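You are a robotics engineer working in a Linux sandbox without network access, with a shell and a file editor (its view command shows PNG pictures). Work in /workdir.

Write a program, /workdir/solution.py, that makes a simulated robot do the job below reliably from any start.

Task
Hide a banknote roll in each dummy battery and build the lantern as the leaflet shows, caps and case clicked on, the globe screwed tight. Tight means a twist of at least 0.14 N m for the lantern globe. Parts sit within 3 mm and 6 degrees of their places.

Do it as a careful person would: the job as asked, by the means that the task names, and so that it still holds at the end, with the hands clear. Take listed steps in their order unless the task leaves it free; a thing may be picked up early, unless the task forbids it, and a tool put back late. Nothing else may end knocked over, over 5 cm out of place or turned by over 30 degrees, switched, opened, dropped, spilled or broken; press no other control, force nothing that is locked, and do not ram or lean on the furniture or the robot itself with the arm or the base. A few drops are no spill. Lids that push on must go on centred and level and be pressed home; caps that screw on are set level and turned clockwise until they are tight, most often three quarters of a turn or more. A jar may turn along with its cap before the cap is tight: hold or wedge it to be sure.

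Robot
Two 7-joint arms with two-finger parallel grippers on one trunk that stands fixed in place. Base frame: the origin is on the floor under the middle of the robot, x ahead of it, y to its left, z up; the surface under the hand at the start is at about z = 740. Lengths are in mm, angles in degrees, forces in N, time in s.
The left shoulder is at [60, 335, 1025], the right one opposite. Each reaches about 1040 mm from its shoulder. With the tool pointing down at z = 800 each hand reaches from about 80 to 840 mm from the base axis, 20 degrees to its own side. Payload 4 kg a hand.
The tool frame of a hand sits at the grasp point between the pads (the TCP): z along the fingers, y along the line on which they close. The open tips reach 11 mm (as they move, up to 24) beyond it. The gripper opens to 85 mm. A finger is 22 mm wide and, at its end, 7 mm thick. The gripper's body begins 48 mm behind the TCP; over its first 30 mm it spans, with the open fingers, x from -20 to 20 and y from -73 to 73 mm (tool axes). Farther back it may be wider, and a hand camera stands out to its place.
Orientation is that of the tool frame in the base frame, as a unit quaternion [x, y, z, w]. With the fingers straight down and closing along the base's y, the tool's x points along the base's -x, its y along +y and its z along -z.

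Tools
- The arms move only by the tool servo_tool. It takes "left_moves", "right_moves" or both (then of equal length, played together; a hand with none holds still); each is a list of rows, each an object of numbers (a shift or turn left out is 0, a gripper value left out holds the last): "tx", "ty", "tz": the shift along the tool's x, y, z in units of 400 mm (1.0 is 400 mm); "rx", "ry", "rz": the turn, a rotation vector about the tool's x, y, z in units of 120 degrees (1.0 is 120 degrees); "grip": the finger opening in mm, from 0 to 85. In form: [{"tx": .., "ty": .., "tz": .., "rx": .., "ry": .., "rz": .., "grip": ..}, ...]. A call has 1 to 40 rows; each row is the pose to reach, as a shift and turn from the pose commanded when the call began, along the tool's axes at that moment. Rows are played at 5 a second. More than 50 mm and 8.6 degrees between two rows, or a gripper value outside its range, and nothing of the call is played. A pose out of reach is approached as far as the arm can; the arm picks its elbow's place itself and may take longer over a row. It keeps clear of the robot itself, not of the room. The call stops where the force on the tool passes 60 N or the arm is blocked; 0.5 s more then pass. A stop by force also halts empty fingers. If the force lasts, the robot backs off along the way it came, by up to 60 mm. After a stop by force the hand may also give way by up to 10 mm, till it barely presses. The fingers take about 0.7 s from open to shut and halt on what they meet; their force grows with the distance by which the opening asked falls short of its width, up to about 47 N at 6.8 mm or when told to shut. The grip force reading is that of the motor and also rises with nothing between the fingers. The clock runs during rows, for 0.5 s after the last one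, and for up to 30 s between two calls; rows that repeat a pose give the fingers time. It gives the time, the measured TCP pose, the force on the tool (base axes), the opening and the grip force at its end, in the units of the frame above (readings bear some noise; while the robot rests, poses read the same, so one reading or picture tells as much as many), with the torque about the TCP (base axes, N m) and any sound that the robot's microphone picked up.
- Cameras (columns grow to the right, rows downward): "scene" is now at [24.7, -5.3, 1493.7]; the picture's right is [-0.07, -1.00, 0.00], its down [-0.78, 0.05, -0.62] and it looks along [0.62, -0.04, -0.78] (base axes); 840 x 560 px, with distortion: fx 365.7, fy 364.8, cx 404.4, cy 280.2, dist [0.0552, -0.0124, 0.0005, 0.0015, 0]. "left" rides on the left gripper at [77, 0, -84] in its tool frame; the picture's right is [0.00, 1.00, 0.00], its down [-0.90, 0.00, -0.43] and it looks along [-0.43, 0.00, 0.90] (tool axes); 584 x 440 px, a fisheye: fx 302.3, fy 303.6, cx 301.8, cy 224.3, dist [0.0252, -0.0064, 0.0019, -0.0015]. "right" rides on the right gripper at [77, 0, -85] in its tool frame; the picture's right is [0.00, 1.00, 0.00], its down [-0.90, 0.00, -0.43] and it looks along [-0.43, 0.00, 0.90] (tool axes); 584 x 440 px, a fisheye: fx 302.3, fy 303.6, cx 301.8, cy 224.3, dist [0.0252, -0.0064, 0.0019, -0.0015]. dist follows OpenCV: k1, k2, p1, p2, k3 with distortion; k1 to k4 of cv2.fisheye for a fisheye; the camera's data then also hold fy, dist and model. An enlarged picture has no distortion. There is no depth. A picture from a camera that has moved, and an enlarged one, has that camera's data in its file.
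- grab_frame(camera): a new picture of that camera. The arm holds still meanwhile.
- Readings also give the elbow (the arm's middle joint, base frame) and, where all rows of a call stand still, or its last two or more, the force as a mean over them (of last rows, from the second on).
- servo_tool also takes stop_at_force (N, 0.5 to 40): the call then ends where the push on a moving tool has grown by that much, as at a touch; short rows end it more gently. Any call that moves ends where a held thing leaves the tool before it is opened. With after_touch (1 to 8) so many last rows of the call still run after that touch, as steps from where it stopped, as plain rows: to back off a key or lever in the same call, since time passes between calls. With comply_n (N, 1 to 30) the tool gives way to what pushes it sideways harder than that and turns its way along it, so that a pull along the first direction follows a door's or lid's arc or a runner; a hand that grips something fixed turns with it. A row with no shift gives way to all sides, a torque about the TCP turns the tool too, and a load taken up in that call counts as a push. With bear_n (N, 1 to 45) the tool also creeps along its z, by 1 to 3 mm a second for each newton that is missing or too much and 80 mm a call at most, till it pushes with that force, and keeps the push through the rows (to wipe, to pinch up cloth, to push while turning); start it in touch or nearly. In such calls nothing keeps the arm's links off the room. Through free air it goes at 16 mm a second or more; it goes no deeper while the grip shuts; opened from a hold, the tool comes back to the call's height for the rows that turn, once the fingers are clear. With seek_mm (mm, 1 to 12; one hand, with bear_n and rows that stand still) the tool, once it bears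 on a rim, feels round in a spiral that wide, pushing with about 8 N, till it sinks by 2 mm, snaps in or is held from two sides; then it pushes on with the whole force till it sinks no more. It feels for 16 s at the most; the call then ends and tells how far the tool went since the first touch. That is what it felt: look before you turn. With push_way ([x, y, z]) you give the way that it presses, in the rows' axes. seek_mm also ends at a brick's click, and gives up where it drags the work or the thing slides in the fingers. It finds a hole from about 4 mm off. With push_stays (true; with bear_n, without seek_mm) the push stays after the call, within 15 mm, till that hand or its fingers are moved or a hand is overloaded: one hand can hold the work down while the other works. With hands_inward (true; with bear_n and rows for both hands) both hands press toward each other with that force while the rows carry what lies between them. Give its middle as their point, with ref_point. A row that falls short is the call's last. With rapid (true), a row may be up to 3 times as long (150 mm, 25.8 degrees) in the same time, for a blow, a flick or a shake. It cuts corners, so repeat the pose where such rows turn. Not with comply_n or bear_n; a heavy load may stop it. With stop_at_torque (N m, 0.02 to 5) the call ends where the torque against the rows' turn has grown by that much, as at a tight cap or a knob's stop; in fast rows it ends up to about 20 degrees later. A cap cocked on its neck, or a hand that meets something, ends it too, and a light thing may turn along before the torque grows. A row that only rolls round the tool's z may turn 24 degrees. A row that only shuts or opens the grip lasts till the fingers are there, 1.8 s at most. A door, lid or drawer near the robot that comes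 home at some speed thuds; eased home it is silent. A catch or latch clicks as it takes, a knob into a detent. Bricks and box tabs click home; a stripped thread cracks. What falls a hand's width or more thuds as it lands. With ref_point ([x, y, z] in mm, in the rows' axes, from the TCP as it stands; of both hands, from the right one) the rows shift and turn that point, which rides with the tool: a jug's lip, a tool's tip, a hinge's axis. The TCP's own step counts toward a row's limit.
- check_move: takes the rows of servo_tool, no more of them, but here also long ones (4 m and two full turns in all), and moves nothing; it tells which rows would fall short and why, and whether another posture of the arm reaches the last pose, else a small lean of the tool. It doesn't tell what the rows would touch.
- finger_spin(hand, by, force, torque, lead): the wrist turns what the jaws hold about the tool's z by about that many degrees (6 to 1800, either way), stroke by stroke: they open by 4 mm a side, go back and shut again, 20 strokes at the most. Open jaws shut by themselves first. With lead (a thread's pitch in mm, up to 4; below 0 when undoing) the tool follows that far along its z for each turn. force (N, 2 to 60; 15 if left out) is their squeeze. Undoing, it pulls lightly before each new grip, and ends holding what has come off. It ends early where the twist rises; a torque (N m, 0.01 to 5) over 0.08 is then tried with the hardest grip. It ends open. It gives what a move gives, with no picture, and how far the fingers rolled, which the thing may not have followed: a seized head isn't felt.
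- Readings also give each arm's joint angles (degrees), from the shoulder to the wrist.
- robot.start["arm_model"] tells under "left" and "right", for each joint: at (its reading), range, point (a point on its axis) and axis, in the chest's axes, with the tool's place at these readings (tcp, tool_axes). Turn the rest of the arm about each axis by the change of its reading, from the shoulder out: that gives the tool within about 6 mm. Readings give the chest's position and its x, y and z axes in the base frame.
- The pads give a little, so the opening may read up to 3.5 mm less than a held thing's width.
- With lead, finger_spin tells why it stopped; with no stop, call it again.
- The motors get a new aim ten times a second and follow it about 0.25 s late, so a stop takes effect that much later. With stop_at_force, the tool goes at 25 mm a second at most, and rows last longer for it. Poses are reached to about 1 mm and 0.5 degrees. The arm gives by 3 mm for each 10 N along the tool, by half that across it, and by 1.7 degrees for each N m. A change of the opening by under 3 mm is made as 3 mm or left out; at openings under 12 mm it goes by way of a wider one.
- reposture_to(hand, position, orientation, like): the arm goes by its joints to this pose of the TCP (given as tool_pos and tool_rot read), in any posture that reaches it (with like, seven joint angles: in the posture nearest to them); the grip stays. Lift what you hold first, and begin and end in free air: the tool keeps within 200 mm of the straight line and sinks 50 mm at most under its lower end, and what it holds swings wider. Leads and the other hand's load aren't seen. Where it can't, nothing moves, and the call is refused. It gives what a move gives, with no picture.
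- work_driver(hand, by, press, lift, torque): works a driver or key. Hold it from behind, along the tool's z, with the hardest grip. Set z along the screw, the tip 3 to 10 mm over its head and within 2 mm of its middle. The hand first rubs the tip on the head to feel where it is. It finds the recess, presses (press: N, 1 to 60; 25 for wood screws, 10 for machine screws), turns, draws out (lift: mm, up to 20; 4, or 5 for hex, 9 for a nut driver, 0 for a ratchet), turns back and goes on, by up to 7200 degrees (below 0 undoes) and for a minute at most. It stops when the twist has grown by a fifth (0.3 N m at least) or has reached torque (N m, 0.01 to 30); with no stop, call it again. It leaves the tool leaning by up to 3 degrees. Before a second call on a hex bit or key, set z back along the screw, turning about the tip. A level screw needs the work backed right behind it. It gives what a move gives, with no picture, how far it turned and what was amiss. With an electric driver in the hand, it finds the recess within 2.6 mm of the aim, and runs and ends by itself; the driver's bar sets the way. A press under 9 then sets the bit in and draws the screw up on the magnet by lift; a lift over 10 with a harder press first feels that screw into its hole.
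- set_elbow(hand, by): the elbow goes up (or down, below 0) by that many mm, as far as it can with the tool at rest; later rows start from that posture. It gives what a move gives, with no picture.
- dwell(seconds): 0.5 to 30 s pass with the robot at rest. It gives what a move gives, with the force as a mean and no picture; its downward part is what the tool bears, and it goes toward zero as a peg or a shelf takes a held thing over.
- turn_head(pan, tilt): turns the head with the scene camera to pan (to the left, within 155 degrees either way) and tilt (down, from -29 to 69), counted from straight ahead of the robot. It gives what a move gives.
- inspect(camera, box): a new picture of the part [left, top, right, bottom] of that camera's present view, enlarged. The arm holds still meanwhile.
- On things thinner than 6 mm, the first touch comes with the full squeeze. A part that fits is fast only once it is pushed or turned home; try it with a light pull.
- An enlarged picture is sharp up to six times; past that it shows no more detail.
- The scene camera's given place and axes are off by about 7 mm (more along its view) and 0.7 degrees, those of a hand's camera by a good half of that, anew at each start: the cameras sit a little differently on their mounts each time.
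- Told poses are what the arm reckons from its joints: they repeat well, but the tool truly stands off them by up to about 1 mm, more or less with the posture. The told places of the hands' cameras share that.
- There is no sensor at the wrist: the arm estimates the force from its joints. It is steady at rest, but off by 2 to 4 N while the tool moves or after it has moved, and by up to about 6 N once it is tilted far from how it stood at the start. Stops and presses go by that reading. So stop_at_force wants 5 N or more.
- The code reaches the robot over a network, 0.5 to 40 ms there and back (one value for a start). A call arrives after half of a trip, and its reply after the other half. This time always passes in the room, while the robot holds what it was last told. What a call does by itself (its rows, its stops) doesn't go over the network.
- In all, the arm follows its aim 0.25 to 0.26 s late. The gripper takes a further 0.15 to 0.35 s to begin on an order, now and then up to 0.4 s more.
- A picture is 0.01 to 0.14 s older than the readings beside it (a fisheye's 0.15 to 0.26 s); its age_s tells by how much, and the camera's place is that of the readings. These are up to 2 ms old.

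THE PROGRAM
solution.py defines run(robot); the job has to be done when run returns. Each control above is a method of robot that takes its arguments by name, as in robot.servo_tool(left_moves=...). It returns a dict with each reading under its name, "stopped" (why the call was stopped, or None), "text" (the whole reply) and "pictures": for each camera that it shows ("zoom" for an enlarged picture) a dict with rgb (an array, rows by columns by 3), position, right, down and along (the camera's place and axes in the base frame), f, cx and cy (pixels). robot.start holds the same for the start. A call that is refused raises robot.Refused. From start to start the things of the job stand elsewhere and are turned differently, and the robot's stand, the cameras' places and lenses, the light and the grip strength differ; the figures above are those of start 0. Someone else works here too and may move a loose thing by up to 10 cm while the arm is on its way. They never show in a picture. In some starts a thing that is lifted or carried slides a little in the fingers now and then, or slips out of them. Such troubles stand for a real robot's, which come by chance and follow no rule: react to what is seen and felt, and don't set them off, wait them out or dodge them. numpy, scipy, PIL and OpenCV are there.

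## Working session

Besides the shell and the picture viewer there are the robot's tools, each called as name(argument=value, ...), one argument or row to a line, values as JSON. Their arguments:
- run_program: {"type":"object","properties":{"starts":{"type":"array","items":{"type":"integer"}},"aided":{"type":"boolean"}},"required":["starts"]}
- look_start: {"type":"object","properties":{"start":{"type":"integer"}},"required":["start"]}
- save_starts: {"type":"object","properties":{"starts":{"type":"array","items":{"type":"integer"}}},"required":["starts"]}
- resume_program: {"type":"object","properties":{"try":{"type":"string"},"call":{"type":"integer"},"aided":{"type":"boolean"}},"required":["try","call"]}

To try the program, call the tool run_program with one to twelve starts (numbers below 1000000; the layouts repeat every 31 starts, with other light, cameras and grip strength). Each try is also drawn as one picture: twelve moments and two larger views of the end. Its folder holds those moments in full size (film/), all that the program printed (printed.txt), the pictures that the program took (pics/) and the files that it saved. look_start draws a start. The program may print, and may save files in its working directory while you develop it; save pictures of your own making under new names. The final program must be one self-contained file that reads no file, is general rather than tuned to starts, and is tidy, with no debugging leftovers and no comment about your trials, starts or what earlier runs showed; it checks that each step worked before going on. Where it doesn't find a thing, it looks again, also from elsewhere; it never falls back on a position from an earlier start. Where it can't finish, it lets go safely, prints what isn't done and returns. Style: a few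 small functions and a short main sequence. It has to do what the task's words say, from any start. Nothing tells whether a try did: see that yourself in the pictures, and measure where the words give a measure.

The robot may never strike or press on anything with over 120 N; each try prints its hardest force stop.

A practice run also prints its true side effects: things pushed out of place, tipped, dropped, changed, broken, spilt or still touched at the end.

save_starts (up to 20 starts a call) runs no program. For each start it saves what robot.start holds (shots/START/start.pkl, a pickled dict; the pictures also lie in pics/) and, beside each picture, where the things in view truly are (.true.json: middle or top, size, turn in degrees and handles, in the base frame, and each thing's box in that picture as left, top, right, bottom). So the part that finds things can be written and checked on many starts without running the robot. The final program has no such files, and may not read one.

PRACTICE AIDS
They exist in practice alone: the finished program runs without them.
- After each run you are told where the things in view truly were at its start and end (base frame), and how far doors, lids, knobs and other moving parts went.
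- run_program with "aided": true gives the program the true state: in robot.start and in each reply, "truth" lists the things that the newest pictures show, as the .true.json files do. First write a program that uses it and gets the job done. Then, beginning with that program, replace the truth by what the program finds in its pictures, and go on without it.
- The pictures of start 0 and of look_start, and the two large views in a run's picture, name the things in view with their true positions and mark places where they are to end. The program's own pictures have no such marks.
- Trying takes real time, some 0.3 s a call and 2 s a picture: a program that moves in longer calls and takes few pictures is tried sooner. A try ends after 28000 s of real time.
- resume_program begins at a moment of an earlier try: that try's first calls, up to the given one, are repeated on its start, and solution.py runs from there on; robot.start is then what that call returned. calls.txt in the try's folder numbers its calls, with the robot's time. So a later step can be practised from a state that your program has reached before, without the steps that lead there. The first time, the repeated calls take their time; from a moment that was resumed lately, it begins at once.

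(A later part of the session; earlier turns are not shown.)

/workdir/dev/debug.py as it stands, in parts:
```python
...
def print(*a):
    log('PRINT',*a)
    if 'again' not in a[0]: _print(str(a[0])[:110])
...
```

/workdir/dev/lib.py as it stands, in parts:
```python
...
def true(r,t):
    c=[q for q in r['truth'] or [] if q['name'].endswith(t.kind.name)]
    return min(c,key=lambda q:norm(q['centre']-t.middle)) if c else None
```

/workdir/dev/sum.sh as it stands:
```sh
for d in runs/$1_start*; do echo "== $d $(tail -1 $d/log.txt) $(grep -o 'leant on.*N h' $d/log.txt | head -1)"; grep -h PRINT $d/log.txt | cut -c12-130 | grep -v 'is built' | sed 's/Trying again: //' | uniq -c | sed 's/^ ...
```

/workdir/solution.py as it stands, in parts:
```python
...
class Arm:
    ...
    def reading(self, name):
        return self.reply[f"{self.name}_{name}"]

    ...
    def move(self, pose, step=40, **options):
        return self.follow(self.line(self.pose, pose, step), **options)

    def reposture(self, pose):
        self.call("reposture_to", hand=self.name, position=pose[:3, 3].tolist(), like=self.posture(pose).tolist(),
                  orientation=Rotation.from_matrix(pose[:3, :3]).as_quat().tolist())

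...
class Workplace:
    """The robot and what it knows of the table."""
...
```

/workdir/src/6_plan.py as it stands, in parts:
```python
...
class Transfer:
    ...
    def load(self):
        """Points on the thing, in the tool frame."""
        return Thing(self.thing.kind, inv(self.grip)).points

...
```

run_program(
  starts=[19,31,32,33,34,35,36,37,38,39,40,43],
  aided=true,
)

```text
start 19: the program ran to its end; ended at 946 s after 574 calls; force stops 0; side effects: none; picture: runs/033_start19/film.png
truly, at the start (base frame, mm): dummy battery middle [695.0, 157.0, 777.0], turned -10.0 degrees; pink banknote roll middle [595.0, -120.0, 780.0], turned -7.0 degrees; dummy battery middle [703.0, 235.0, 777.0], turned -40.0 degrees; pink banknote roll middle [552.0, 239.0, 780.0], turned -149.0 degrees; battery cap middle [617.0, 342.0, 755.0], turned -69.0 degrees; battery cap middle [457.0, 36.0, 756.0], turned 96.0 degrees; lantern case middle [674.0, -94.0, 771.0], turned 18.0 degrees; lantern globe middle [550.0, -51.0, 776.0], turned -10.0 degrees; lantern foot middle [608.0, 50.0, 765.0], turned -90.0 degrees; red parts board middle [598.0, 50.0, 748.0], turned -90.0 degrees
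truly, at the end (base frame, mm): dummy battery middle [608.0, 70.0, 789.0], turned 5.0 degrees; pink banknote roll middle [608.0, 31.0, 795.0], turned -5.0 degrees; dummy battery middle [608.0, 31.0, 789.0], turned -52.0 degrees; pink banknote roll middle [609.0, 70.0, 795.0], turned -155.0 degrees; battery cap middle [608.0, 70.0, 823.0], turned -88.0 degrees; battery cap middle [608.0, 31.0, 823.0], turned 149.0 degrees; lantern case middle [608.0, 50.0, 818.0], turned -89.0 degrees; lantern globe middle [608.0, 50.0, 884.0], turned 85.0 degrees
The lantern is built.

start 31: the program ran to its end; ended at 968 s after 597 calls; force stops 0; side effects: none; picture: runs/033_start31/film.png
truly, at the start (base frame, mm): dummy battery middle [608.0, -81.0, 777.0], turned 168.0 degrees; pink banknote roll middle [727.0, 34.0, 780.0], turned -28.0 degrees; dummy battery middle [730.0, 96.0, 777.0], turned -22.0 degrees; pink banknote roll middle [723.0, 194.0, 780.0], turned 86.0 degrees; battery cap middle [503.0, 94.0, 755.0], turned 64.0 degrees; battery cap middle [721.0, 299.0, 759.0], turned 12.0 degrees; lantern case middle [743.0, -65.0, 771.0], turned 143.0 degrees; lantern globe middle [629.0, -200.0, 776.0], turned -76.0 degrees; lantern foot middle [658.0, 50.0, 765.0], turned -90.0 degrees; red parts board middle [648.0, 50.0, 748.0], turned -90.0 degrees
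truly, at the end (base frame, mm): dummy battery middle [658.0, 30.0, 789.0], turned 179.0 degrees; pink banknote roll middle [659.0, 30.0, 795.0], turned -26.0 degrees; dummy battery middle [657.0, 69.0, 789.0], turned -37.0 degrees; pink banknote roll middle [658.0, 70.0, 795.0], turned 80.0 degrees; battery cap middle [658.0, 30.0, 823.0], turned 61.0 degrees; battery cap middle [657.0, 69.0, 823.0], turned 1.0 degrees; lantern case middle [658.0, 49.0, 818.0], turned 89.0 degrees; lantern globe middle [658.0, 49.0, 884.0], turned 89.0 degrees
The lantern is built.

start 32: the program ran to its end; ended at 1267 s after 837 calls; force stops 0; side effects: none; picture: runs/033_start32/film.png
truly, at the start (base frame, mm): dummy battery middle [732.0, 126.0, 777.0], turned -143.0 degrees; pink banknote roll middle [631.0, -174.0, 780.0], turned 41.0 degrees; dummy battery middle [624.0, 44.0, 777.0], turned -106.0 degrees; pink banknote roll middle [753.0, -83.0, 780.0], turned -134.0 degrees; battery cap middle [546.0, 215.0, 759.0], turned -29.0 degrees; battery cap middle [718.0, 241.0, 756.0], turned -87.0 degrees; lantern case middle [717.0, -174.0, 771.0], turned 73.0 degrees; lantern globe middle [523.0, -33.0, 775.0], turned 145.0 degrees; lantern foot middle [658.0, -50.0, 765.0], turned -90.0 degrees; red parts board middle [648.0, -50.0, 748.0], turned -90.0 degrees
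truly, at the end (base frame, mm): dummy battery middle [658.0, -69.0, 789.0], turned -140.0 degrees; pink banknote roll middle [658.0, -31.0, 795.0], turned 64.0 degrees; dummy battery middle [658.0, -31.0, 789.0], turned -107.0 degrees; battery cap middle [658.0, -69.0, 823.0], turned -60.0 degrees; battery cap middle [658.0, -31.0, 823.0], turned 152.0 degrees; lantern case middle [658.0, -50.0, 818.0], turned -91.0 degrees; lantern globe middle [658.0, -50.0, 884.0], turned 90.0 degrees
The lantern is built.

start 33: the program ran to its end; ended at 870 s after 528 calls; force stops 0; side effects: none; picture: runs/033_start33/film.png
truly, at the start (base frame, mm): dummy battery middle [709.0, 34.0, 777.0], turned 158.0 degrees; pink banknote roll middle [590.0, -292.0, 780.0], turned -154.0 degrees; dummy battery middle [708.0, -72.0, 777.0], turned -60.0 degrees; pink banknote roll middle [686.0, -17.0, 780.0], turned -111.0 degrees; battery cap middle [533.0, 187.0, 757.0], turned -3.0 degrees; battery cap middle [499.0, -103.0, 759.0], turned 89.0 degrees; lantern case middle [555.0, -225.0, 771.0], turned 4.0 degrees; lantern globe middle [487.0, -39.0, 776.0], turned 8.0 degrees; lantern foot middle [608.0, -100.0, 765.0], turned -90.0 degrees; red parts board middle [598.0, -100.0, 748.0], turned -90.0 degrees; lantern leaflet middle [864.0, -98.0, 873.0], turned -89.0 degrees
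truly, at the end (base frame, mm): dummy battery middle [608.0, -119.0, 789.0], turned 180.0 degrees; pink banknote roll middle [608.0, -120.0, 795.0], turned -159.0 degrees; pink banknote roll middle [608.0, -80.0, 795.0], turned -113.0 degrees; battery cap middle [608.0, -81.0, 823.0], turned 159.0 degrees; battery cap middle [608.0, -119.0, 823.0], turned 76.0 degrees; lantern case middle [608.0, -100.0, 818.0], turned 90.0 degrees; lantern globe middle [608.0, -100.0, 884.0], turned -93.0 degrees
The lantern is built.

start 34: the program ran to its end; ended at 930 s after 584 calls; force stops 0; side effects: none; picture: runs/033_start34/film.png
truly, at the start (base frame, mm): dummy battery middle [695.0, -13.0, 777.0], turned -54.0 degrees; pink banknote roll middle [689.0, -109.0, 780.0], turned -79.0 degrees; dummy battery middle [711.0, 80.0, 777.0], turned 80.0 degrees; pink banknote roll middle [558.0, 101.0, 780.0], turned -55.0 degrees; battery cap middle [672.0, 134.0, 759.0], turned 14.0 degrees; battery cap middle [702.0, 194.0, 755.0], turned -109.0 degrees; lantern case middle [625.0, -231.0, 771.0], turned -18.0 degrees; lantern globe middle [543.0, -348.0, 776.0], turned -58.0 degrees; lantern foot middle [608.0, -100.0, 765.0], turned -90.0 degrees; red parts board middle [598.0, -100.0, 748.0], turned -90.0 degrees; lantern leaflet middle [867.0, -87.0, 873.0], turned -86.0 degrees
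truly, at the end (base frame, mm): dummy battery middle [607.0, -81.0, 789.0], turned -63.0 degrees; pink banknote roll middle [607.0, -81.0, 795.0], turned -56.0 degrees; dummy battery middle [608.0, -120.0, 789.0], turned 70.0 degrees; pink banknote roll middle [607.0, -119.0, 795.0], turned -67.0 degrees; battery cap middle [607.0, -81.0, 823.0], turned 39.0 degrees; battery cap middle [608.0, -120.0, 823.0], turned 148.0 degrees; lantern case middle [608.0, -100.0, 818.0], turned -89.0 degrees; lantern globe middle [608.0, -100.0, 884.0], turned 91.0 degrees
The lantern is built.

start 35: the program ran to its end; ended at 1113 s after 696 calls; force stops 0; side effects: none; picture: runs/033_start35/film.png
truly, at the start (base frame, mm): dummy battery middle [669.0, 107.0, 777.0], turned -132.0 degrees; pink banknote roll middle [683.0, 56.0, 780.0], turned -168.0 degrees; dummy battery middle [677.0, 183.0, 777.0], turned -147.0 degrees; pink banknote roll middle [566.0, 143.0, 780.0], turned 39.0 degrees; battery cap middle [495.0, 229.0, 759.0], turned 40.0 degrees; battery cap middle [645.0, 279.0, 759.0], turned -143.0 degrees; lantern case middle [669.0, -128.0, 771.0], turned -23.0 degrees; lantern globe middle [328.0, -147.0, 768.0], turned 20.0 degrees; lantern foot middle [608.0, 0.0, 765.0], turned -90.0 degrees; red parts board middle [598.0, 0.0, 748.0], turned -90.0 degrees
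truly, at the end (base frame, mm): dummy battery middle [608.0, 20.0, 789.0], turned 163.0 degrees; pink banknote roll middle [609.0, 20.0, 795.0], turned -167.0 degrees; dummy battery middle [609.0, -19.0, 789.0], turned -163.0 degrees; pink banknote roll middle [609.0, -19.0, 795.0], turned 34.0 degrees; battery cap middle [608.0, 20.0, 823.0], turned 34.0 degrees; battery cap middle [609.0, -19.0, 823.0], turned -148.0 degrees; lantern case middle [608.0, 0.0, 818.0], turned 91.0 degrees; lantern globe middle [608.0, 0.0, 884.0], turned -86.0 degrees
The lantern is built.

start 36: the program ran to its end; ended at 896 s after 570 calls; force stops 0; side effects: none; picture: runs/033_start36/film.png
truly, at the start (base frame, mm): dummy battery middle [696.0, -28.0, 777.0], turned -116.0 degrees; pink banknote roll middle [690.0, -151.0, 780.0], turned 133.0 degrees; dummy battery middle [685.0, 107.0, 777.0], turned -58.0 degrees; pink banknote roll middle [592.0, -195.0, 780.0], turned -126.0 degrees; battery cap middle [505.0, -197.0, 759.0], turned -180.0 degrees; battery cap middle [460.0, 56.0, 756.0], turned 104.0 degrees; lantern case middle [646.0, -292.0, 771.0], turned 6.0 degrees; lantern globe middle [455.0, -82.0, 772.0], turned 139.0 degrees; lantern foot middle [608.0, -100.0, 765.0], turned -90.0 degrees; red parts board middle [598.0, -100.0, 748.0], turned -90.0 degrees
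truly, at the end (base frame, mm): dummy battery middle [609.0, -80.0, 789.0], turned -127.0 degrees; pink banknote roll middle [608.0, -120.0, 795.0], turned 132.0 degrees; dummy battery middle [609.0, -120.0, 789.0], turned -73.0 degrees; pink banknote roll middle [608.0, -80.0, 795.0], turned -127.0 degrees; battery cap middle [609.0, -120.0, 823.0], turned 173.0 degrees; battery cap middle [609.0, -80.0, 823.0], turned -171.0 degrees; lantern case middle [609.0, -100.0, 818.0], turned 89.0 degrees; lantern globe middle [609.0, -100.0, 884.0], turned -87.0 degrees
The lantern is built.

start 37: the program ran to its end; ended at 885 s after 529 calls; force stops 0; side effects: none; picture: runs/033_start37/film.png
truly, at the start (base frame, mm): dummy battery middle [741.0, 68.0, 777.0], turned 59.0 degrees; pink banknote roll middle [760.0, -111.0, 780.0], turned -117.0 degrees; dummy battery middle [682.0, 53.0, 777.0], turned 148.0 degrees; pink banknote roll middle [666.0, 123.0, 780.0], turned -72.0 degrees; battery cap middle [648.0, 206.0, 759.0], turned 113.0 degrees; battery cap middle [509.0, 148.0, 756.0], turned -111.0 degrees; lantern case middle [638.0, -162.0, 771.0], turned 112.0 degrees; lantern globe middle [581.0, -284.0, 776.0], turned 8.0 degrees; lantern foot middle [658.0, -50.0, 765.0], turned -90.0 degrees; red parts board middle [648.0, -50.0, 748.0], turned -90.0 degrees; lantern leaflet middle [906.0, -41.0, 873.0], turned -86.0 degrees
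truly, at the end (base frame, mm): dummy battery middle [658.0, -69.0, 789.0], turned 24.0 degrees; dummy battery middle [658.0, -30.0, 789.0], turned 134.0 degrees; pink banknote roll middle [658.0, -29.0, 795.0], turned -78.0 degrees; battery cap middle [658.0, -69.0, 823.0], turned 135.0 degrees; battery cap middle [658.0, -30.0, 823.0], turned -25.0 degrees; lantern case middle [658.0, -50.0, 818.0], turned 89.0 degrees; lantern globe middle [658.0, -50.0, 884.0], turned 91.0 degrees
The lantern is built.

start 38: the program ran to its end; ended at 976 s after 612 calls; force stops 0; side effects: none; picture: runs/033_start38/film.png
truly, at the start (base frame, mm): dummy battery middle [608.0, 75.0, 777.0], turned -94.0 degrees; pink banknote roll middle [660.0, 40.0, 780.0], turned 31.0 degrees; dummy battery middle [718.0, 150.0, 777.0], turned -90.0 degrees; pink banknote roll middle [756.0, 70.0, 780.0], turned 163.0 degrees; battery cap middle [721.0, 244.0, 755.0], turned -19.0 degrees; battery cap middle [581.0, 243.0, 755.0], turned -94.0 degrees; lantern case middle [727.0, -257.0, 771.0], turned -65.0 degrees; lantern globe middle [532.0, -127.0, 775.0], turned 91.0 degrees; lantern foot middle [658.0, -50.0, 765.0], turned -90.0 degrees; red parts board middle [648.0, -50.0, 748.0], turned -90.0 degrees; lantern leaflet middle [910.0, -30.0, 873.0], turned -87.0 degrees
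truly, at the end (base frame, mm): dummy battery middle [658.0, -30.0, 789.0], turned -99.0 degrees; pink banknote roll middle [658.0, -31.0, 795.0], turned 39.0 degrees; dummy battery middle [658.0, -69.0, 789.0], turned -105.0 degrees; pink banknote roll middle [658.0, -68.0, 795.0], turned 161.0 degrees; battery cap middle [658.0, -30.0, 823.0], turned -160.0 degrees; battery cap middle [658.0, -69.0, 823.0], turned 113.0 degrees; lantern case middle [658.0, -50.0, 818.0], turned -91.0 degrees; lantern globe middle [658.0, -50.0, 884.0], turned 90.0 degrees
The lantern is built.

start 39: the program ran to its end; ended at 946 s after 602 calls; force stops 0; side effects: none; picture: runs/033_start39/film.png
truly, at the start (base frame, mm): dummy battery middle [667.0, -122.0, 777.0], turned 88.0 degrees; pink banknote roll middle [587.0, -87.0, 780.0], turned 43.0 degrees; dummy battery middle [578.0, 89.0, 777.0], turned -84.0 degrees; pink banknote roll middle [704.0, 14.0, 780.0], turned 160.0 degrees; battery cap middle [487.0, 240.0, 759.0], turned -128.0 degrees; battery cap middle [603.0, 258.0, 759.0], turned -76.0 degrees; lantern case middle [655.0, -194.0, 771.0], turned -170.0 degrees; lantern globe middle [496.0, -224.0, 776.0], turned 43.0 degrees; lantern foot middle [608.0, 0.0, 765.0], turned -90.0 degrees; red parts board middle [598.0, 0.0, 748.0], turned -90.0 degrees
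truly, at the end (base frame, mm): dummy battery middle [608.0, -19.0, 789.0], turned 106.0 degrees; pink banknote roll middle [608.0, -19.0, 795.0], turned 37.0 degrees; dummy battery middle [608.0, 19.0, 789.0], turned -80.0 degrees; pink banknote roll middle [608.0, 20.0, 795.0], turned 158.0 degrees; battery cap middle [608.0, -19.0, 823.0], turned -114.0 degrees; battery cap middle [608.0, 19.0, 823.0], turned -84.0 degrees; lantern case middle [608.0, 0.0, 818.0], turned -90.0 degrees; lantern globe middle [608.0, 0.0, 884.0], turned 90.0 degrees
The lantern is built.

start 40: the program ran to its end; ended at 6 s after 9 calls; force stops 0; side effects: none; picture: runs/033_start40/film.png
truly, at the start (base frame, mm): dummy battery middle [738.0, 83.0, 777.0], turned 9.0 degrees; pink banknote roll middle [633.0, 148.0, 780.0], turned -105.0 degrees; dummy battery middle [694.0, 221.0, 777.0], turned -80.0 degrees; pink banknote roll middle [750.0, 214.0, 780.0], turned 137.0 degrees; battery cap middle [571.0, 147.0, 759.0], turned 88.0 degrees; battery cap middle [566.0, 99.0, 759.0], turned -89.0 degrees; lantern case middle [631.0, -86.0, 771.0], turned 70.0 degrees; lantern globe middle [546.0, -178.0, 776.0], turned 102.0 degrees; lantern foot middle [658.0, 50.0, 765.0], turned -90.0 degrees; red parts board middle [648.0, 50.0, 748.0], turned -90.0 degrees
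truly, at the end (base frame, mm): dummy battery middle [738.0, 83.0, 777.0], turned 9.0 degrees; pink banknote roll middle [633.0, 148.0, 780.0], turned -105.0 degrees; dummy battery middle [694.0, 221.0, 777.0], turned -80.0 degrees; pink banknote roll middle [750.0, 214.0, 780.0], turned 137.0 degrees; battery cap middle [571.0, 147.0, 759.0], turned 88.0 degrees; battery cap middle [566.0, 99.0, 759.0], turned -89.0 degrees; lantern case middle [631.0, -86.0, 771.0], turned 70.0 degrees; lantern globe middle [546.0, -178.0, 776.0], turned 102.0 degrees; lantern foot middle [658.0, 50.0, 765.0], turned -90.0 degrees; red parts board middle [648.0, 50.0, 748.0], turned -90.0 degrees
Stopped: row 1 steps farther than a row can; nothing moved. Not fitted: battery, banknote roll, cap, case, glo

start 43: the program ran to its end; ended at 877 s after 549 calls; force stops 0; side effects: none; picture: runs/033_start43/film.png
truly, at the start (base frame, mm): dummy battery middle [711.0, 97.0, 777.0], turned -21.0 degrees; pink banknote roll middle [619.0, 203.0, 780.0], turned -99.0 degrees; dummy battery middle [696.0, 243.0, 777.0], turned 150.0 degrees; pink banknote roll middle [593.0, 250.0, 780.0], turned -90.0 degrees; battery cap middle [469.0, -37.0, 759.0], turned 105.0 degrees; battery cap middle [526.0, -67.0, 759.0], turned 175.0 degrees; lantern case middle [566.0, -137.0, 771.0], turned 124.0 degrees; lantern globe middle [486.0, 34.0, 776.0], turned 124.0 degrees; lantern foot middle [608.0, 50.0, 765.0], turned -90.0 degrees; red parts board middle [598.0, 50.0, 748.0], turned -90.0 degrees; lantern leaflet middle [870.0, 24.0, 873.0], turned -87.0 degrees
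truly, at the end (base frame, mm): dummy battery middle [608.0, 70.0, 789.0], turned -17.0 degrees; pink banknote roll middle [608.0, 70.0, 795.0], turned -99.0 degrees; dummy battery middle [608.0, 30.0, 789.0], turned 167.0 degrees; pink banknote roll middle [608.0, 31.0, 795.0], turned -96.0 degrees; battery cap middle [608.0, 70.0, 823.0], turned 122.0 degrees; battery cap middle [608.0, 30.0, 823.0], turned 174.0 degrees; lantern case middle [608.0, 50.0, 818.0], turned -89.0 degrees; lantern globe middle [608.0, 50.0, 884.0], turned 90.0 degrees
The lantern is built.
```

```bash
cd /workdir && sh dev/sum.sh 033 | paste - - | cut -c9-300; cat runs/033_start40/log.txt runs/033_start40/calls.txt; python3 - <<'E'
import pickle,numpy as np
np.set_printoptions(precision=1,suppress=True)
for e in pickle.load(open('/workdir/runs/033_start40/E.pkl','rb')): print(e[0],e[1][:3,3],e[1][:3,2],e[2],e[3])
E
grep -h "set_elbow" runs/03[03]*/log.txt | wc -l;  grep -h "set_elbow.*reach" runs/03[03]*/log.txt | wc -l; grep -h "servo_tool.*reach" runs/03[03]*/log.txt | wc -l
```

```text
033_start19  946 cpu 98.54 	1 a part has slipped out of the fingers. 
033_start31  968 cpu 109.50 	1 a part has slipped out of the fingers. 1 the cap has moved. 
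033_start32 1267 cpu 137.87 	1 a part has slipped out of the fingers. 3 no hand can grip the globe. 1 the globe does not go down. 
033_start33  870 cpu 92.02 	
033_start34  930 cpu 95.18 	1 the banknote roll does not go down. 
033_start35 1113 cpu 133.34 	1 a part has slipped out of the fingers. 
033_start36  896 cpu 95.14 	1 the globe does not go down. 
033_start37  885 cpu 84.16 	
033_start38  976 cpu 90.78 	1 a part has slipped out of the fingers. 
033_start39  946 cpu 99.88 	1 the case has moved. 1 a part has slipped out of the fingers. 
033_start40    6 cpu 0.05 	1 Stopped: row 1 steps farther than a row can; nothing moved. Not fitted: battery, banknote roll, cap, case, globe. 
033_start43  877 cpu 89.23 	
   2    #4 servo_tool  left hand out of reach, approached as far as the arm can: row 1 (row 1: joint 6, 7 at its end (1 is at the shoulder); short by 2.0
   4    #7 servo_tool  left hand out of reach, approached as far as the arm can: row 1 (row 1: joint 6, 7 at its end (1 is at the shoulder); short by 19.
   6 PRINT Stopped: row 1 steps farther than a row can; nothing moved. Not fitted: battery, banknote roll, cap, case, globe.
   6 cpu 0.05
1 0.1 s grab_frame
2 0.1 s grab_frame
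3 2.0 s servo_tool
4 2.8 s servo_tool
5 3.6 s servo_tool
6 4.3 s servo_tool
7 5.0 s servo_tool
8 6.0 s servo_tool
1 [ 492.3  325.5 1074.9] [ 0.  0. -1.] [311.9, 93.9, 1266.0] [45.4, 54.3, 113.6, 83.1, -54.1, 112.8, -175.5]
1 [ 488.2  326.5 1074.9] [ 0. -0. -1.] [329.9, 93.0, 1245.0] [43.6, 57.7, 118.5, 83.8, -57.0, 117.3, -175.3]
1 [ 488.3  326.5 1075. ] [ 0. -0. -1.] [330.1, 94.1, 1245.0] [43.6, 57.6, 118.4, 83.7, -57.0, 117.3, -175.3]
1 [ 486.9  327.6 1082.6] [ 0. -0. -1.] [328.0, 96.2, 1251.1] [43.5, 56.8, 118.5, 82.8, -56.4, 117.8, -175.1]
-1 [ 511.2 -183.4  995.1] [ 0. -0. -1.] [278.1, -379.8, 1382.1] [-10.9, 32.7, -48.1, 82.8, 24.5, 75.3, 141.1]
-1 [ 511.1 -184.1 1075.1] [ 0.  0. -1.] [258.9, -374.0, 1392.9] [-10.3, 29.7, -49.3, 71.7, 22.0, 88.0, 144.1]
44
41
2
```

```bash
cd /workdir && awk '/slipped/{f=1} f' runs/033_start32/log.txt | grep -v "spot" | head -20 | cut -c1-190; grep -h -B1 -A3 "left the tool" runs/033_start{19,31,35,38,39}/log.txt | grep -v "spot\|PRINT" | cut -c1-100; grep -h -B7 -A3 "not go down" runs/033_start{34,36}/log.txt | grep -v spot | cut -c1-130
```

```text
 672 PRINT Trying again: a part has slipped out of the fingers.
 697  measure globe [ 865.2 -166.3  774.7] tilt 93 ERR [609.2 291.7   8.7]/91 y77 h-80 agree 0.75
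 712  measure globe [ 887.5 -214.3  794.2] tilt 97 ERR [631.5 243.7  28.2]/91 y77 h-2 agree 0.83
 727  measure globe [ 887.8 -213.5  792.8] tilt 98 ERR [631.8 244.5  26.8]/91 y77 h-0 agree 0.72
 727  plan none
 727  nudged [array([ 429.9,  299.5, 1120.6]), array([ 784.9, -147.9,  885.9])]
 727 PRINT Trying again: no hand can grip the globe.
 762  measure globe [ 865.9 -144.7  772.3] tilt 73 ERR [609.9 313.3   6.3]/91 y77 h99 agree 0.63
 788  measure globe [ 886.6 -214.7  796.1] tilt 96 ERR [630.6 243.3  30.1]/91 y77 h-3 agree 0.76
 804  measure globe [ 888.1 -213.9  792. ] tilt 97 ERR [632.1 244.1  26. ]/91 y77 h0 agree 0.72
 804  plan none
 804  nudged [array([ 430. ,  299.8, 1120. ]), array([ 784.7, -148. ,  887.6])]
 804 PRINT Trying again: no hand can grip the globe.
 832  measure globe [ 865.1 -166.   774.2] tilt 93 ERR [609.1 292.    8.2]/91 y77 h-80 agree 0.75
 847  measure globe [ 869.  -216.9  790.3] tilt 74 ERR [613.  241.1  24.3]/91 y77 h173 agree 0.83
 861  measure globe [ 869.5 -216.5  790. ] tilt 73 ERR [613.5 241.5  24. ]/91 y77 h179 agree 0.74
 861  plan none
 861  nudged [array([ 430. ,  299.8, 1120. ]), array([ 767.1, -150. ,  881.4])]
 861 PRINT Trying again: no hand can grip the globe.
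 894  measure globe [ 858.  -114.1  768. ] tilt 7 ERR [602.  343.9   2. ]/91 y77 h-99 agree 0.62
 553  plan right turn slant 50 yaw 288>120 [ 607.8 -109.8  748. ] tilt 0
 568    #399 servo_tool  stopped in row 5 (right hand): the held thing left the tool; the commanded 
 597  measure case [ 678.1 -111.   771.5] tilt 90 ERR [-0.9 -0.   0.5]/90 y22 h-68 agree 0.90
--
 716    pushed 35 z 862.10 f 7.20
 716    #487 servo_tool  stopped in row 1 (left hand): the held thing left the tool; the commanded p
 742  measure globe [551.  -47.  776.6] tilt 90 ERR [ 0.  -1.   0.6]/88 y68 h170 agree 0.84
 742  plan right turn slant 45 yaw 350>300 [607.8 -49.8 748. ] tilt 0
--
 408  plan left fit slant 10 yaw 184>240 [658.   70.7 813. ] tilt 0
 421    #295 servo_tool  stopped in row 7 (left hand): the held thing left the tool; the commanded p
 455  measure cap [532.3  91.8 759. ] tilt 0 ERR [0.3 0.8 0. ]/0 y75 h13 agree 0.95
--
 742    pushed 35 z 862.00 f 10.10
 742    #512 servo_tool  stopped in row 1 (left hand): the held thing left the tool; the commanded p
 767  measure globe [ 633.4 -198.1  776.6] tilt 90 ERR [0.4 0.9 0.6]/88 y2 h104 agree 0.86
 767  plan right turn slant 45 yaw 284>270 [638.6 -68.9 748. ] tilt 0
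--
 142  plan left fit slant 0 yaw 113>105 [608.2  20.4 760. ] tilt 0
 156    #126 servo_tool  stopped in row 6 (left hand): the held thing left the tool; the commanded p
 200  measure battery [714.7  84.6 765. ] tilt 90 ERR [ 1.7 -0.4  0. ]/91 y-126 h-37 agree 0.95
--
 892    pushed 35 z 863.50 f 9.90
 892    #610 servo_tool  stopped in row 1 (left hand): the held thing left the tool; the commanded p
 917  measure globe [ 327.8 -147.8  768.6] tilt 90 ERR [-0.2 -0.8  0.6]/88 y20 h111 agree 0.90
 917  plan right turn slant 45 yaw 291>300 [ 428.4 -119.4  740. ] tilt 0
--
 725    pushed 35 z 862.10 f 9.20
 725    #506 servo_tool  stopped in row 1 (right hand): the held thing left the tool; the commanded 
 750  measure globe [ 530.  -125.9  776.6] tilt 90 ERR [-2.   1.1  1.6]/85 y91 h-17 agree 0.83
 750  plan right turn slant 60 yaw 163>300 [ 477.3 -108.1  740. ] tilt 0
 766    #533 servo_tool  stopped in row 5 (right hand): the held thing left the tool; the commanded 
 792  measure globe [ 510.  -121.7  772.2] tilt 77 ERR [-1.   0.3 -0.8]/76 y128 h-9 agree 0.88
--
 699  plan right turn slant 45 yaw 41>285 [ 568.1 -120.   748. ] tilt 0
 719    #514 servo_tool  stopped in row 25 (right hand): the held thing left the tool; the commanded
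 750  measure globe [ 518.8 -163.3  776.6] tilt 90 ERR [0.8 0.7 0.6]/88 y-102 h-11 agree 0.83
 228   lower [ 1.  -0.1  0. ] [-1.0, 0.6, 0.1] 33.10
 249   came down [ 0.3  0.5 -0.2] aim 842.28
 279  measure banknote roll [ 689.1 -109.1  780.5] tilt 0 ERR [ 0.1 -0.1  0.5]/0 y-79 h1 agree 0.89
 279  plan right fit slant 0 yaw 196>195 [ 607.8 -119.4  772. ] tilt 0
 300    pushed 10 z 859.80 f 2.20
 300   lower [-0.4  0.1 15.9] [0.4, 0.6, 2.2] 24.10
 300 PRINT Trying again: the banknote roll does not go down.
 307   lower [0.5 0.7 0.7] [0.3, -0.3, 3.2] 24.10
 338  measure banknote roll [526.5 -20.1 780.5] tilt 0 ERR [-0.5 -0.1  0.5]/0 y-50 h5 agree 0.84
--
 680   lower [ 0.  -0.1 -1. ] [-0.7, 2.8, 0.6] 53.60
 690    #484 set_elbow [252.8, 301.9, 1397.9] left hand out of reach, approached as far as the arm can: row 1
 714  measure globe [430.1 -98.  783.5] tilt 0 ERR [0.1 1.  0.5]/0 y50 h138 agree 0.96
 714  plan right fit slant 0 yaw 213>255 [608.  -99.7 848. ] tilt 0
 737    pushed 10 z 912.70 f 4.30
 737   lower [ 0.2 -0.3  2.3] [-2.1, -0.1, 4.3] 56.80
 737 PRINT Trying again: the globe does not go down.
 744   lower [ 0.2 -0.4  0. ] [-0.9, -0.2, -0.2] 56.80
 768  measure globe [ 608.4 -201.2  791.5] tilt 0 ERR [-0.6  0.8  0.5]/0 y92 h-180 agree 0.94
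```

save_starts(
  starts=[62,63,64,65,66,67,68,69,70,71,72,73,74,75,76,77,78,79,80,81],
)

```text
shots/62: start.pkl, pics/000_scene.true.json, pics/000_right.true.json, pics/000_left.true.json
shots/63: start.pkl, pics/000_scene.true.json, pics/000_right.true.json, pics/000_left.true.json
shots/64: start.pkl, pics/000_scene.true.json, pics/000_right.true.json, pics/000_left.true.json
shots/65: start.pkl, pics/000_scene.true.json, pics/000_right.true.json, pics/000_left.true.json
shots/66: start.pkl, pics/000_scene.true.json, pics/000_right.true.json, pics/000_left.true.json
shots/67: start.pkl, pics/000_scene.true.json, pics/000_right.true.json, pics/000_left.true.json
shots/68: start.pkl, pics/000_scene.true.json, pics/000_right.true.json, pics/000_left.true.json
shots/69: start.pkl, pics/000_scene.true.json, pics/000_right.true.json, pics/000_left.true.json
shots/70: start.pkl, pics/000_scene.true.json, pics/000_right.true.json, pics/000_left.true.json
shots/71: start.pkl, pics/000_scene.true.json, pics/000_right.true.json, pics/000_left.true.json
shots/72: start.pkl, pics/000_scene.true.json, pics/000_right.true.json, pics/000_left.true.json
shots/73: start.pkl, pics/000_scene.true.json, pics/000_right.true.json, pics/000_left.true.json
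shots/74: start.pkl, pics/000_scene.true.json, pics/000_right.true.json, pics/000_left.true.json
shots/75: start.pkl, pics/000_scene.true.json, pics/000_right.true.json, pics/000_left.true.json
shots/76: start.pkl, pics/000_scene.true.json, pics/000_right.true.json, pics/000_left.true.json
shots/77: start.pkl, pics/000_scene.true.json, pics/000_right.true.json, pics/000_left.true.json
shots/78: start.pkl, pics/000_scene.true.json, pics/000_right.true.json, pics/000_left.true.json
shots/79: start.pkl, pics/000_scene.true.json, pics/000_right.true.json, pics/000_left.true.json
shots/80: start.pkl, pics/000_scene.true.json, pics/000_right.true.json, pics/000_left.true.json
shots/81: start.pkl, pics/000_scene.true.json, pics/000_right.true.json, pics/000_left.true.json
```

```bash
cd /workdir && awk '/slipped/{f=1} f' runs/033_start32/log.txt | grep  "spot\|measure" | sed -n '1,2p;13,24p' | cut -c1-130; python3 - <<'E'
import pickle,glob,numpy as np
np.set_printoptions(precision=0,suppress=True,linewidth=200)
R=[]
for f in sorted(glob.glob('/workdir/shots/*/start.pkl'),key=lambda f:int(f.split('/')[-2])):
    s=pickle.load(open(f,'rb'))
    for a in 'left','right':
        j=np.array(s[a+'_joint angles']); R.append(np.r_[s[a+'_tool_pos'],j,np.abs(s[a+'_tool_rot'])*100])
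        if abs(j[2])>70 or abs(j[6])>160 or j[6]<0: print(f.split('/')[-2],a,np.array(s[a+'_tool_pos']),j,np.array(s[a+'_elbow']))
R=np.array(R); print(len(R)); print(R[::2].min(0),R[::2].max(0),R[1::2].min(0),R[1::2].max(0),sep='\n')
E
```

```text
 680 spot #471 1 of 1 ['globe[ 827.2 -109.5  791.5] tilt 0 ERR [571.2 348.5  25.5]/91 y77']
 697  measure globe [ 865.2 -166.3  774.7] tilt 93 ERR [609.2 291.7   8.7]/91 y77 h-80 agree 0.75
 873 spot #618 1 of 1 ['globe[ 825.5 -111.   791.5] tilt 0 ERR [569.5 347.   25.5]/91 y77']
 894  measure globe [ 858.  -114.1  768. ] tilt 7 ERR [602.  343.9   2. ]/91 y77 h-99 agree 0.62
 922  measure globe [ 902.6 -116.4  838.6] tilt 110 ERR [646.6 341.6  72.6]/91 y77 h-174 agree 0.66
 936  measure globe [ 843.7 -191.6  878.4] tilt 84 ERR [587.7 266.4 112.4]/91 y77 h137 agree 0.65
 943 spot #677 0 of 1 []
 949 spot #682 0 of 1 []
 955 spot #687 0 of 1 []
 961 spot #692 1 of 1 []
 976  measure globe [ 256.5 -457.7  768.6] tilt 90 ERR [0.5 0.3 2.6]/91 y77 h166 agree 0.88
1009 spot #724 1 of 1 []
1024  measure globe [ 457.3 -186.1  768.6] tilt 90 ERR [-0.7  0.9  1.6]/87 y-173 h-81 agree 0.90
1057 spot #755 1 of 1 []
1 left [ 493.  228. 1065.] [ -1.  20. -21.  80.   7.  82. 160.] [ 203.  339. 1421.]
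2 right [ 480. -254. 1084.] [-32.  30. -72.  79.  29.  90. 143.] [ 232. -448. 1390.]
5 right [ 457. -296. 1075.] [-44.  33. -83.  86.  32.  90. 142.] [ 211. -492. 1383.]
10 right [ 455. -298. 1068.] [-45.  34. -85.  87.  34.  89. 141.] [ 214. -500. 1378.]
11 right [ 478. -259. 1027.] [-34.  33. -71.  88.  31.  81. 141.] [ 241. -461. 1381.]
13 left [ 413.  202. 1094.] [-33.  27. -82.  87.  26.  90. 132.] [ 208.  440. 1403.]
15 right [ 450. -305. 1079.] [-47.  33. -85.  87.  32.  90. 143.] [ 203. -499. 1383.]
18 right [ 413. -203. 1078.] [-31.  22. -72.  89.  21.  84. 138.] [ 184. -416. 1418.]
62 left [ 491.  234. 1042.] [ -3.  20. -23.  84.   8.  77. 160.] [ 204.  345. 1420.]
64 right [ 470. -274. 1024.] [-39.  38. -82.  91.  38.  84. 135.] [ 252. -501. 1358.]
66 left [ 517.  355. 1040.] [  36.   30.   66.   83.  -28.   84. -151.] [ 241.  208. 1385.]
67 right [ 441. -318. 1082.] [-51.  33. -88.  88.  33.  91. 143.] [ 192. -510. 1382.]
68 left [ 515.  268. 1036.] [-31.  39. -74.  80.  37.  88. 140.] [ 278.  475. 1354.]
70 right [ 417. -194. 1082.] [-28.  22. -71.  88.  21.  85. 137.] [ 192. -412. 1416.]
72 right [ 434. -327. 1076.] [122. -39.  78.  93.  38.  95. 137.] [ 209. -545. 1355.]
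73 right [ 480. -256. 1070.] [-34.  35. -79.  82.  34.  90. 138.] [ 249. -470. 1374.]
74 left [ 473.  268. 1013.] [138. -49.  83.  94.  48.  92. 124.] [ 300.  531. 1307.]
81 left [ 491.  390. 1055.] [-52.  42. -86.  82.  42.  93. 150.] [ 222.  552. 1344.]
80
[ 408.   84.  990.  -52.  -49.  -86.   68.  -28.   73. -151.    0.  100.    0.    0.]
[ 537.  390. 1094.  138.   42.   83.   94.   48.   93.  160.    0.  100.    0.    0.]
[ 413. -327.  996.  -51.  -39.  -88.   73.    9.   74.  135.    0.  100.    0.    0.]
[ 522.  -56. 1092.  122.   38.   78.   93.   38.   95.  146.    0.  100.    0.    0.]
```

```bash
cd /workdir && cat > dev/h.py <<'E'

def run(robot):
    place=Workplace(robot)
    for arm in place.arms:
        for k in range(2):
            try: arm.reposture(arm.home); print(arm.name,[round(j) for j in arm.reading('joint angles')],round(arm.reply['time']),end=' '); break
            except robot.Refused as e:
                print(arm.name,e)
                with suppress(robot.Refused): arm.move(arm.home)
E
cat src/*.py dev/h.py > solution.py; python3 -c "
import pickle;s=pickle.load(open('shots/72/start.pkl','rb'));m=s['arm_model']['left'];print([j['range'] for j in (m['joints'] if 'joints' in m else m)])"
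```

```text
Traceback (most recent call last):
  File "<string>", line 2, in <module>
    import pickle;s=pickle.load(open('shots/72/start.pkl','rb'));m=s['arm_model']['left'];print([j['range'] for j in (m['joints'] if 'joints' in m else m)])
                                                                                                 ~^^^^^^^^^
TypeError: string indices must be integers, not 'str'
```

run_program(
  starts=[40,72,74],
  aided=true,
)

```text
start 40: the program ran to its end; ended at 16 s after 4 calls; force stops 0; side effects: none; picture: runs/035_start40/film.png
truly, at the start (base frame, mm): dummy battery middle [738.0, 83.0, 777.0], turned 9.0 degrees; pink banknote roll middle [633.0, 148.0, 780.0], turned -105.0 degrees; dummy battery middle [694.0, 221.0, 777.0], turned -80.0 degrees; pink banknote roll middle [750.0, 214.0, 780.0], turned 137.0 degrees; battery cap middle [571.0, 147.0, 759.0], turned 88.0 degrees; battery cap middle [566.0, 99.0, 759.0], turned -89.0 degrees; lantern case middle [631.0, -86.0, 771.0], turned 70.0 degrees; lantern globe middle [546.0, -178.0, 776.0], turned 102.0 degrees; lantern foot middle [658.0, 50.0, 765.0], turned -90.0 degrees; red parts board middle [648.0, 50.0, 748.0], turned -90.0 degrees
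truly, at the end (base frame, mm): dummy battery middle [738.0, 83.0, 777.0], turned 9.0 degrees; pink banknote roll middle [633.0, 148.0, 780.0], turned -105.0 degrees; dummy battery middle [694.0, 221.0, 777.0], turned -80.0 degrees; pink banknote roll middle [750.0, 214.0, 780.0], turned 137.0 degrees; battery cap middle [571.0, 147.0, 759.0], turned 88.0 degrees; battery cap middle [566.0, 99.0, 759.0], turned -89.0 degrees; lantern case middle [631.0, -86.0, 771.0], turned 70.0 degrees; lantern globe middle [546.0, -178.0, 776.0], turned 102.0 degrees
left [-42, 16, -63, 83, 14, 90, 16] 9 right [-52, 16, -63, 83, 15, 90, 24] 16

start 72: the program ran to its end; ended at 16 s after 4 calls; force stops 0; side effects: none; picture: runs/035_start72/film.png
truly, at the start (base frame, mm): dummy battery middle [692.0, -127.0, 777.0], turned -26.0 degrees; pink banknote roll middle [704.0, -72.0, 780.0], turned -25.0 degrees; dummy battery middle [677.0, 11.0, 777.0], turned -44.0 degrees; pink banknote roll middle [583.0, -8.0, 780.0], turned -164.0 degrees; battery cap middle [493.0, -171.0, 759.0], turned -40.0 degrees; battery cap middle [675.0, 149.0, 759.0], turned 91.0 degrees; lantern case middle [632.0, -259.0, 771.0], turned -18.0 degrees; lantern globe middle [519.0, 14.0, 776.0], turned 151.0 degrees; lantern foot middle [608.0, -100.0, 765.0], turned -90.0 degrees; red parts board middle [598.0, -100.0, 748.0], turned -90.0 degrees; lantern leaflet middle [856.0, 3.0, 873.0], turned -93.0 degrees
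truly, at the end (base frame, mm): dummy battery middle [692.0, -127.0, 777.0], turned -26.0 degrees; pink banknote roll middle [704.0, -72.0, 780.0], turned -25.0 degrees; dummy battery middle [677.0, 11.0, 777.0], turned -44.0 degrees; pink banknote roll middle [583.0, -8.0, 780.0], turned -164.0 degrees; battery cap middle [493.0, -171.0, 759.0], turned -40.0 degrees; battery cap middle [675.0, 149.0, 759.0], turned 91.0 degrees; lantern case middle [632.0, -259.0, 771.0], turned -18.0 degrees; lantern globe middle [519.0, 14.0, 776.0], turned 151.0 degrees
left [-42, 16, -63, 83, 15, 89, 15] 7 right [-52, 16, -64, 83, 15, 90, 24] 16

start 74: the program ran to its end; ended at 15 s after 4 calls; force stops 0; side effects: none; picture: runs/035_start74/film.png
truly, at the start (base frame, mm): dummy battery middle [711.0, 97.0, 777.0], turned -21.0 degrees; pink banknote roll middle [619.0, 203.0, 780.0], turned -99.0 degrees; dummy battery middle [696.0, 243.0, 777.0], turned 150.0 degrees; pink banknote roll middle [593.0, 250.0, 780.0], turned -90.0 degrees; battery cap middle [469.0, -37.0, 759.0], turned 105.0 degrees; battery cap middle [526.0, -67.0, 759.0], turned 175.0 degrees; lantern case middle [566.0, -137.0, 771.0], turned 124.0 degrees; lantern globe middle [486.0, 33.0, 776.0], turned 124.0 degrees; lantern foot middle [608.0, 50.0, 765.0], turned -90.0 degrees; red parts board middle [598.0, 50.0, 748.0], turned -90.0 degrees
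truly, at the end (base frame, mm): dummy battery middle [711.0, 97.0, 777.0], turned -21.0 degrees; pink banknote roll middle [619.0, 203.0, 780.0], turned -99.0 degrees; dummy battery middle [696.0, 243.0, 777.0], turned 150.0 degrees; pink banknote roll middle [593.0, 250.0, 780.0], turned -90.0 degrees; battery cap middle [469.0, -37.0, 759.0], turned 105.0 degrees; battery cap middle [526.0, -67.0, 759.0], turned 175.0 degrees; lantern case middle [566.0, -137.0, 771.0], turned 124.0 degrees; lantern globe middle [486.0, 33.0, 776.0], turned 124.0 degrees
left [-43, 16, -63, 83, 14, 89, 16] 9 right [-52, 16, -63, 83, 14, 89, 25] 15
```

```bash
cd /workdir && python3 - <<'E'
import json,glob,numpy as np
seen=0
for f in sorted(glob.glob('shots/*/pics/000_scene.true.json'),key=lambda f:int(f.split('/')[1]))[:20]:
    d=json.load(open(f)); d=d['things'] if isinstance(d,dict) else d
    L=[q for q in d if 'leaflet' in q['name']]; B=[q for q in d if 'board' in q['name']]
    if L and not seen: print(L[0]); seen=1
    if L and B: print(f.split('/')[1],(np.array(L[0]['centre'])-B[0]['centre'])[:2],L[0]['yaw'],end='; ')
E
```

```text
{'name': 'lantern leaflet', 'centre': [867.0, -87.0, 873.0], 'size': [420.0, 193.0, 265.0], 'yaw': -86.0, 'tilt': 0, 'foot_top_z': [740.0, 1005.0], 'box': [327, 144, 467, 257]}
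3 [269.  13.] -86.0; 5 [277.  58.] -87.0; 8 [278. -26.] -90.0; 
```

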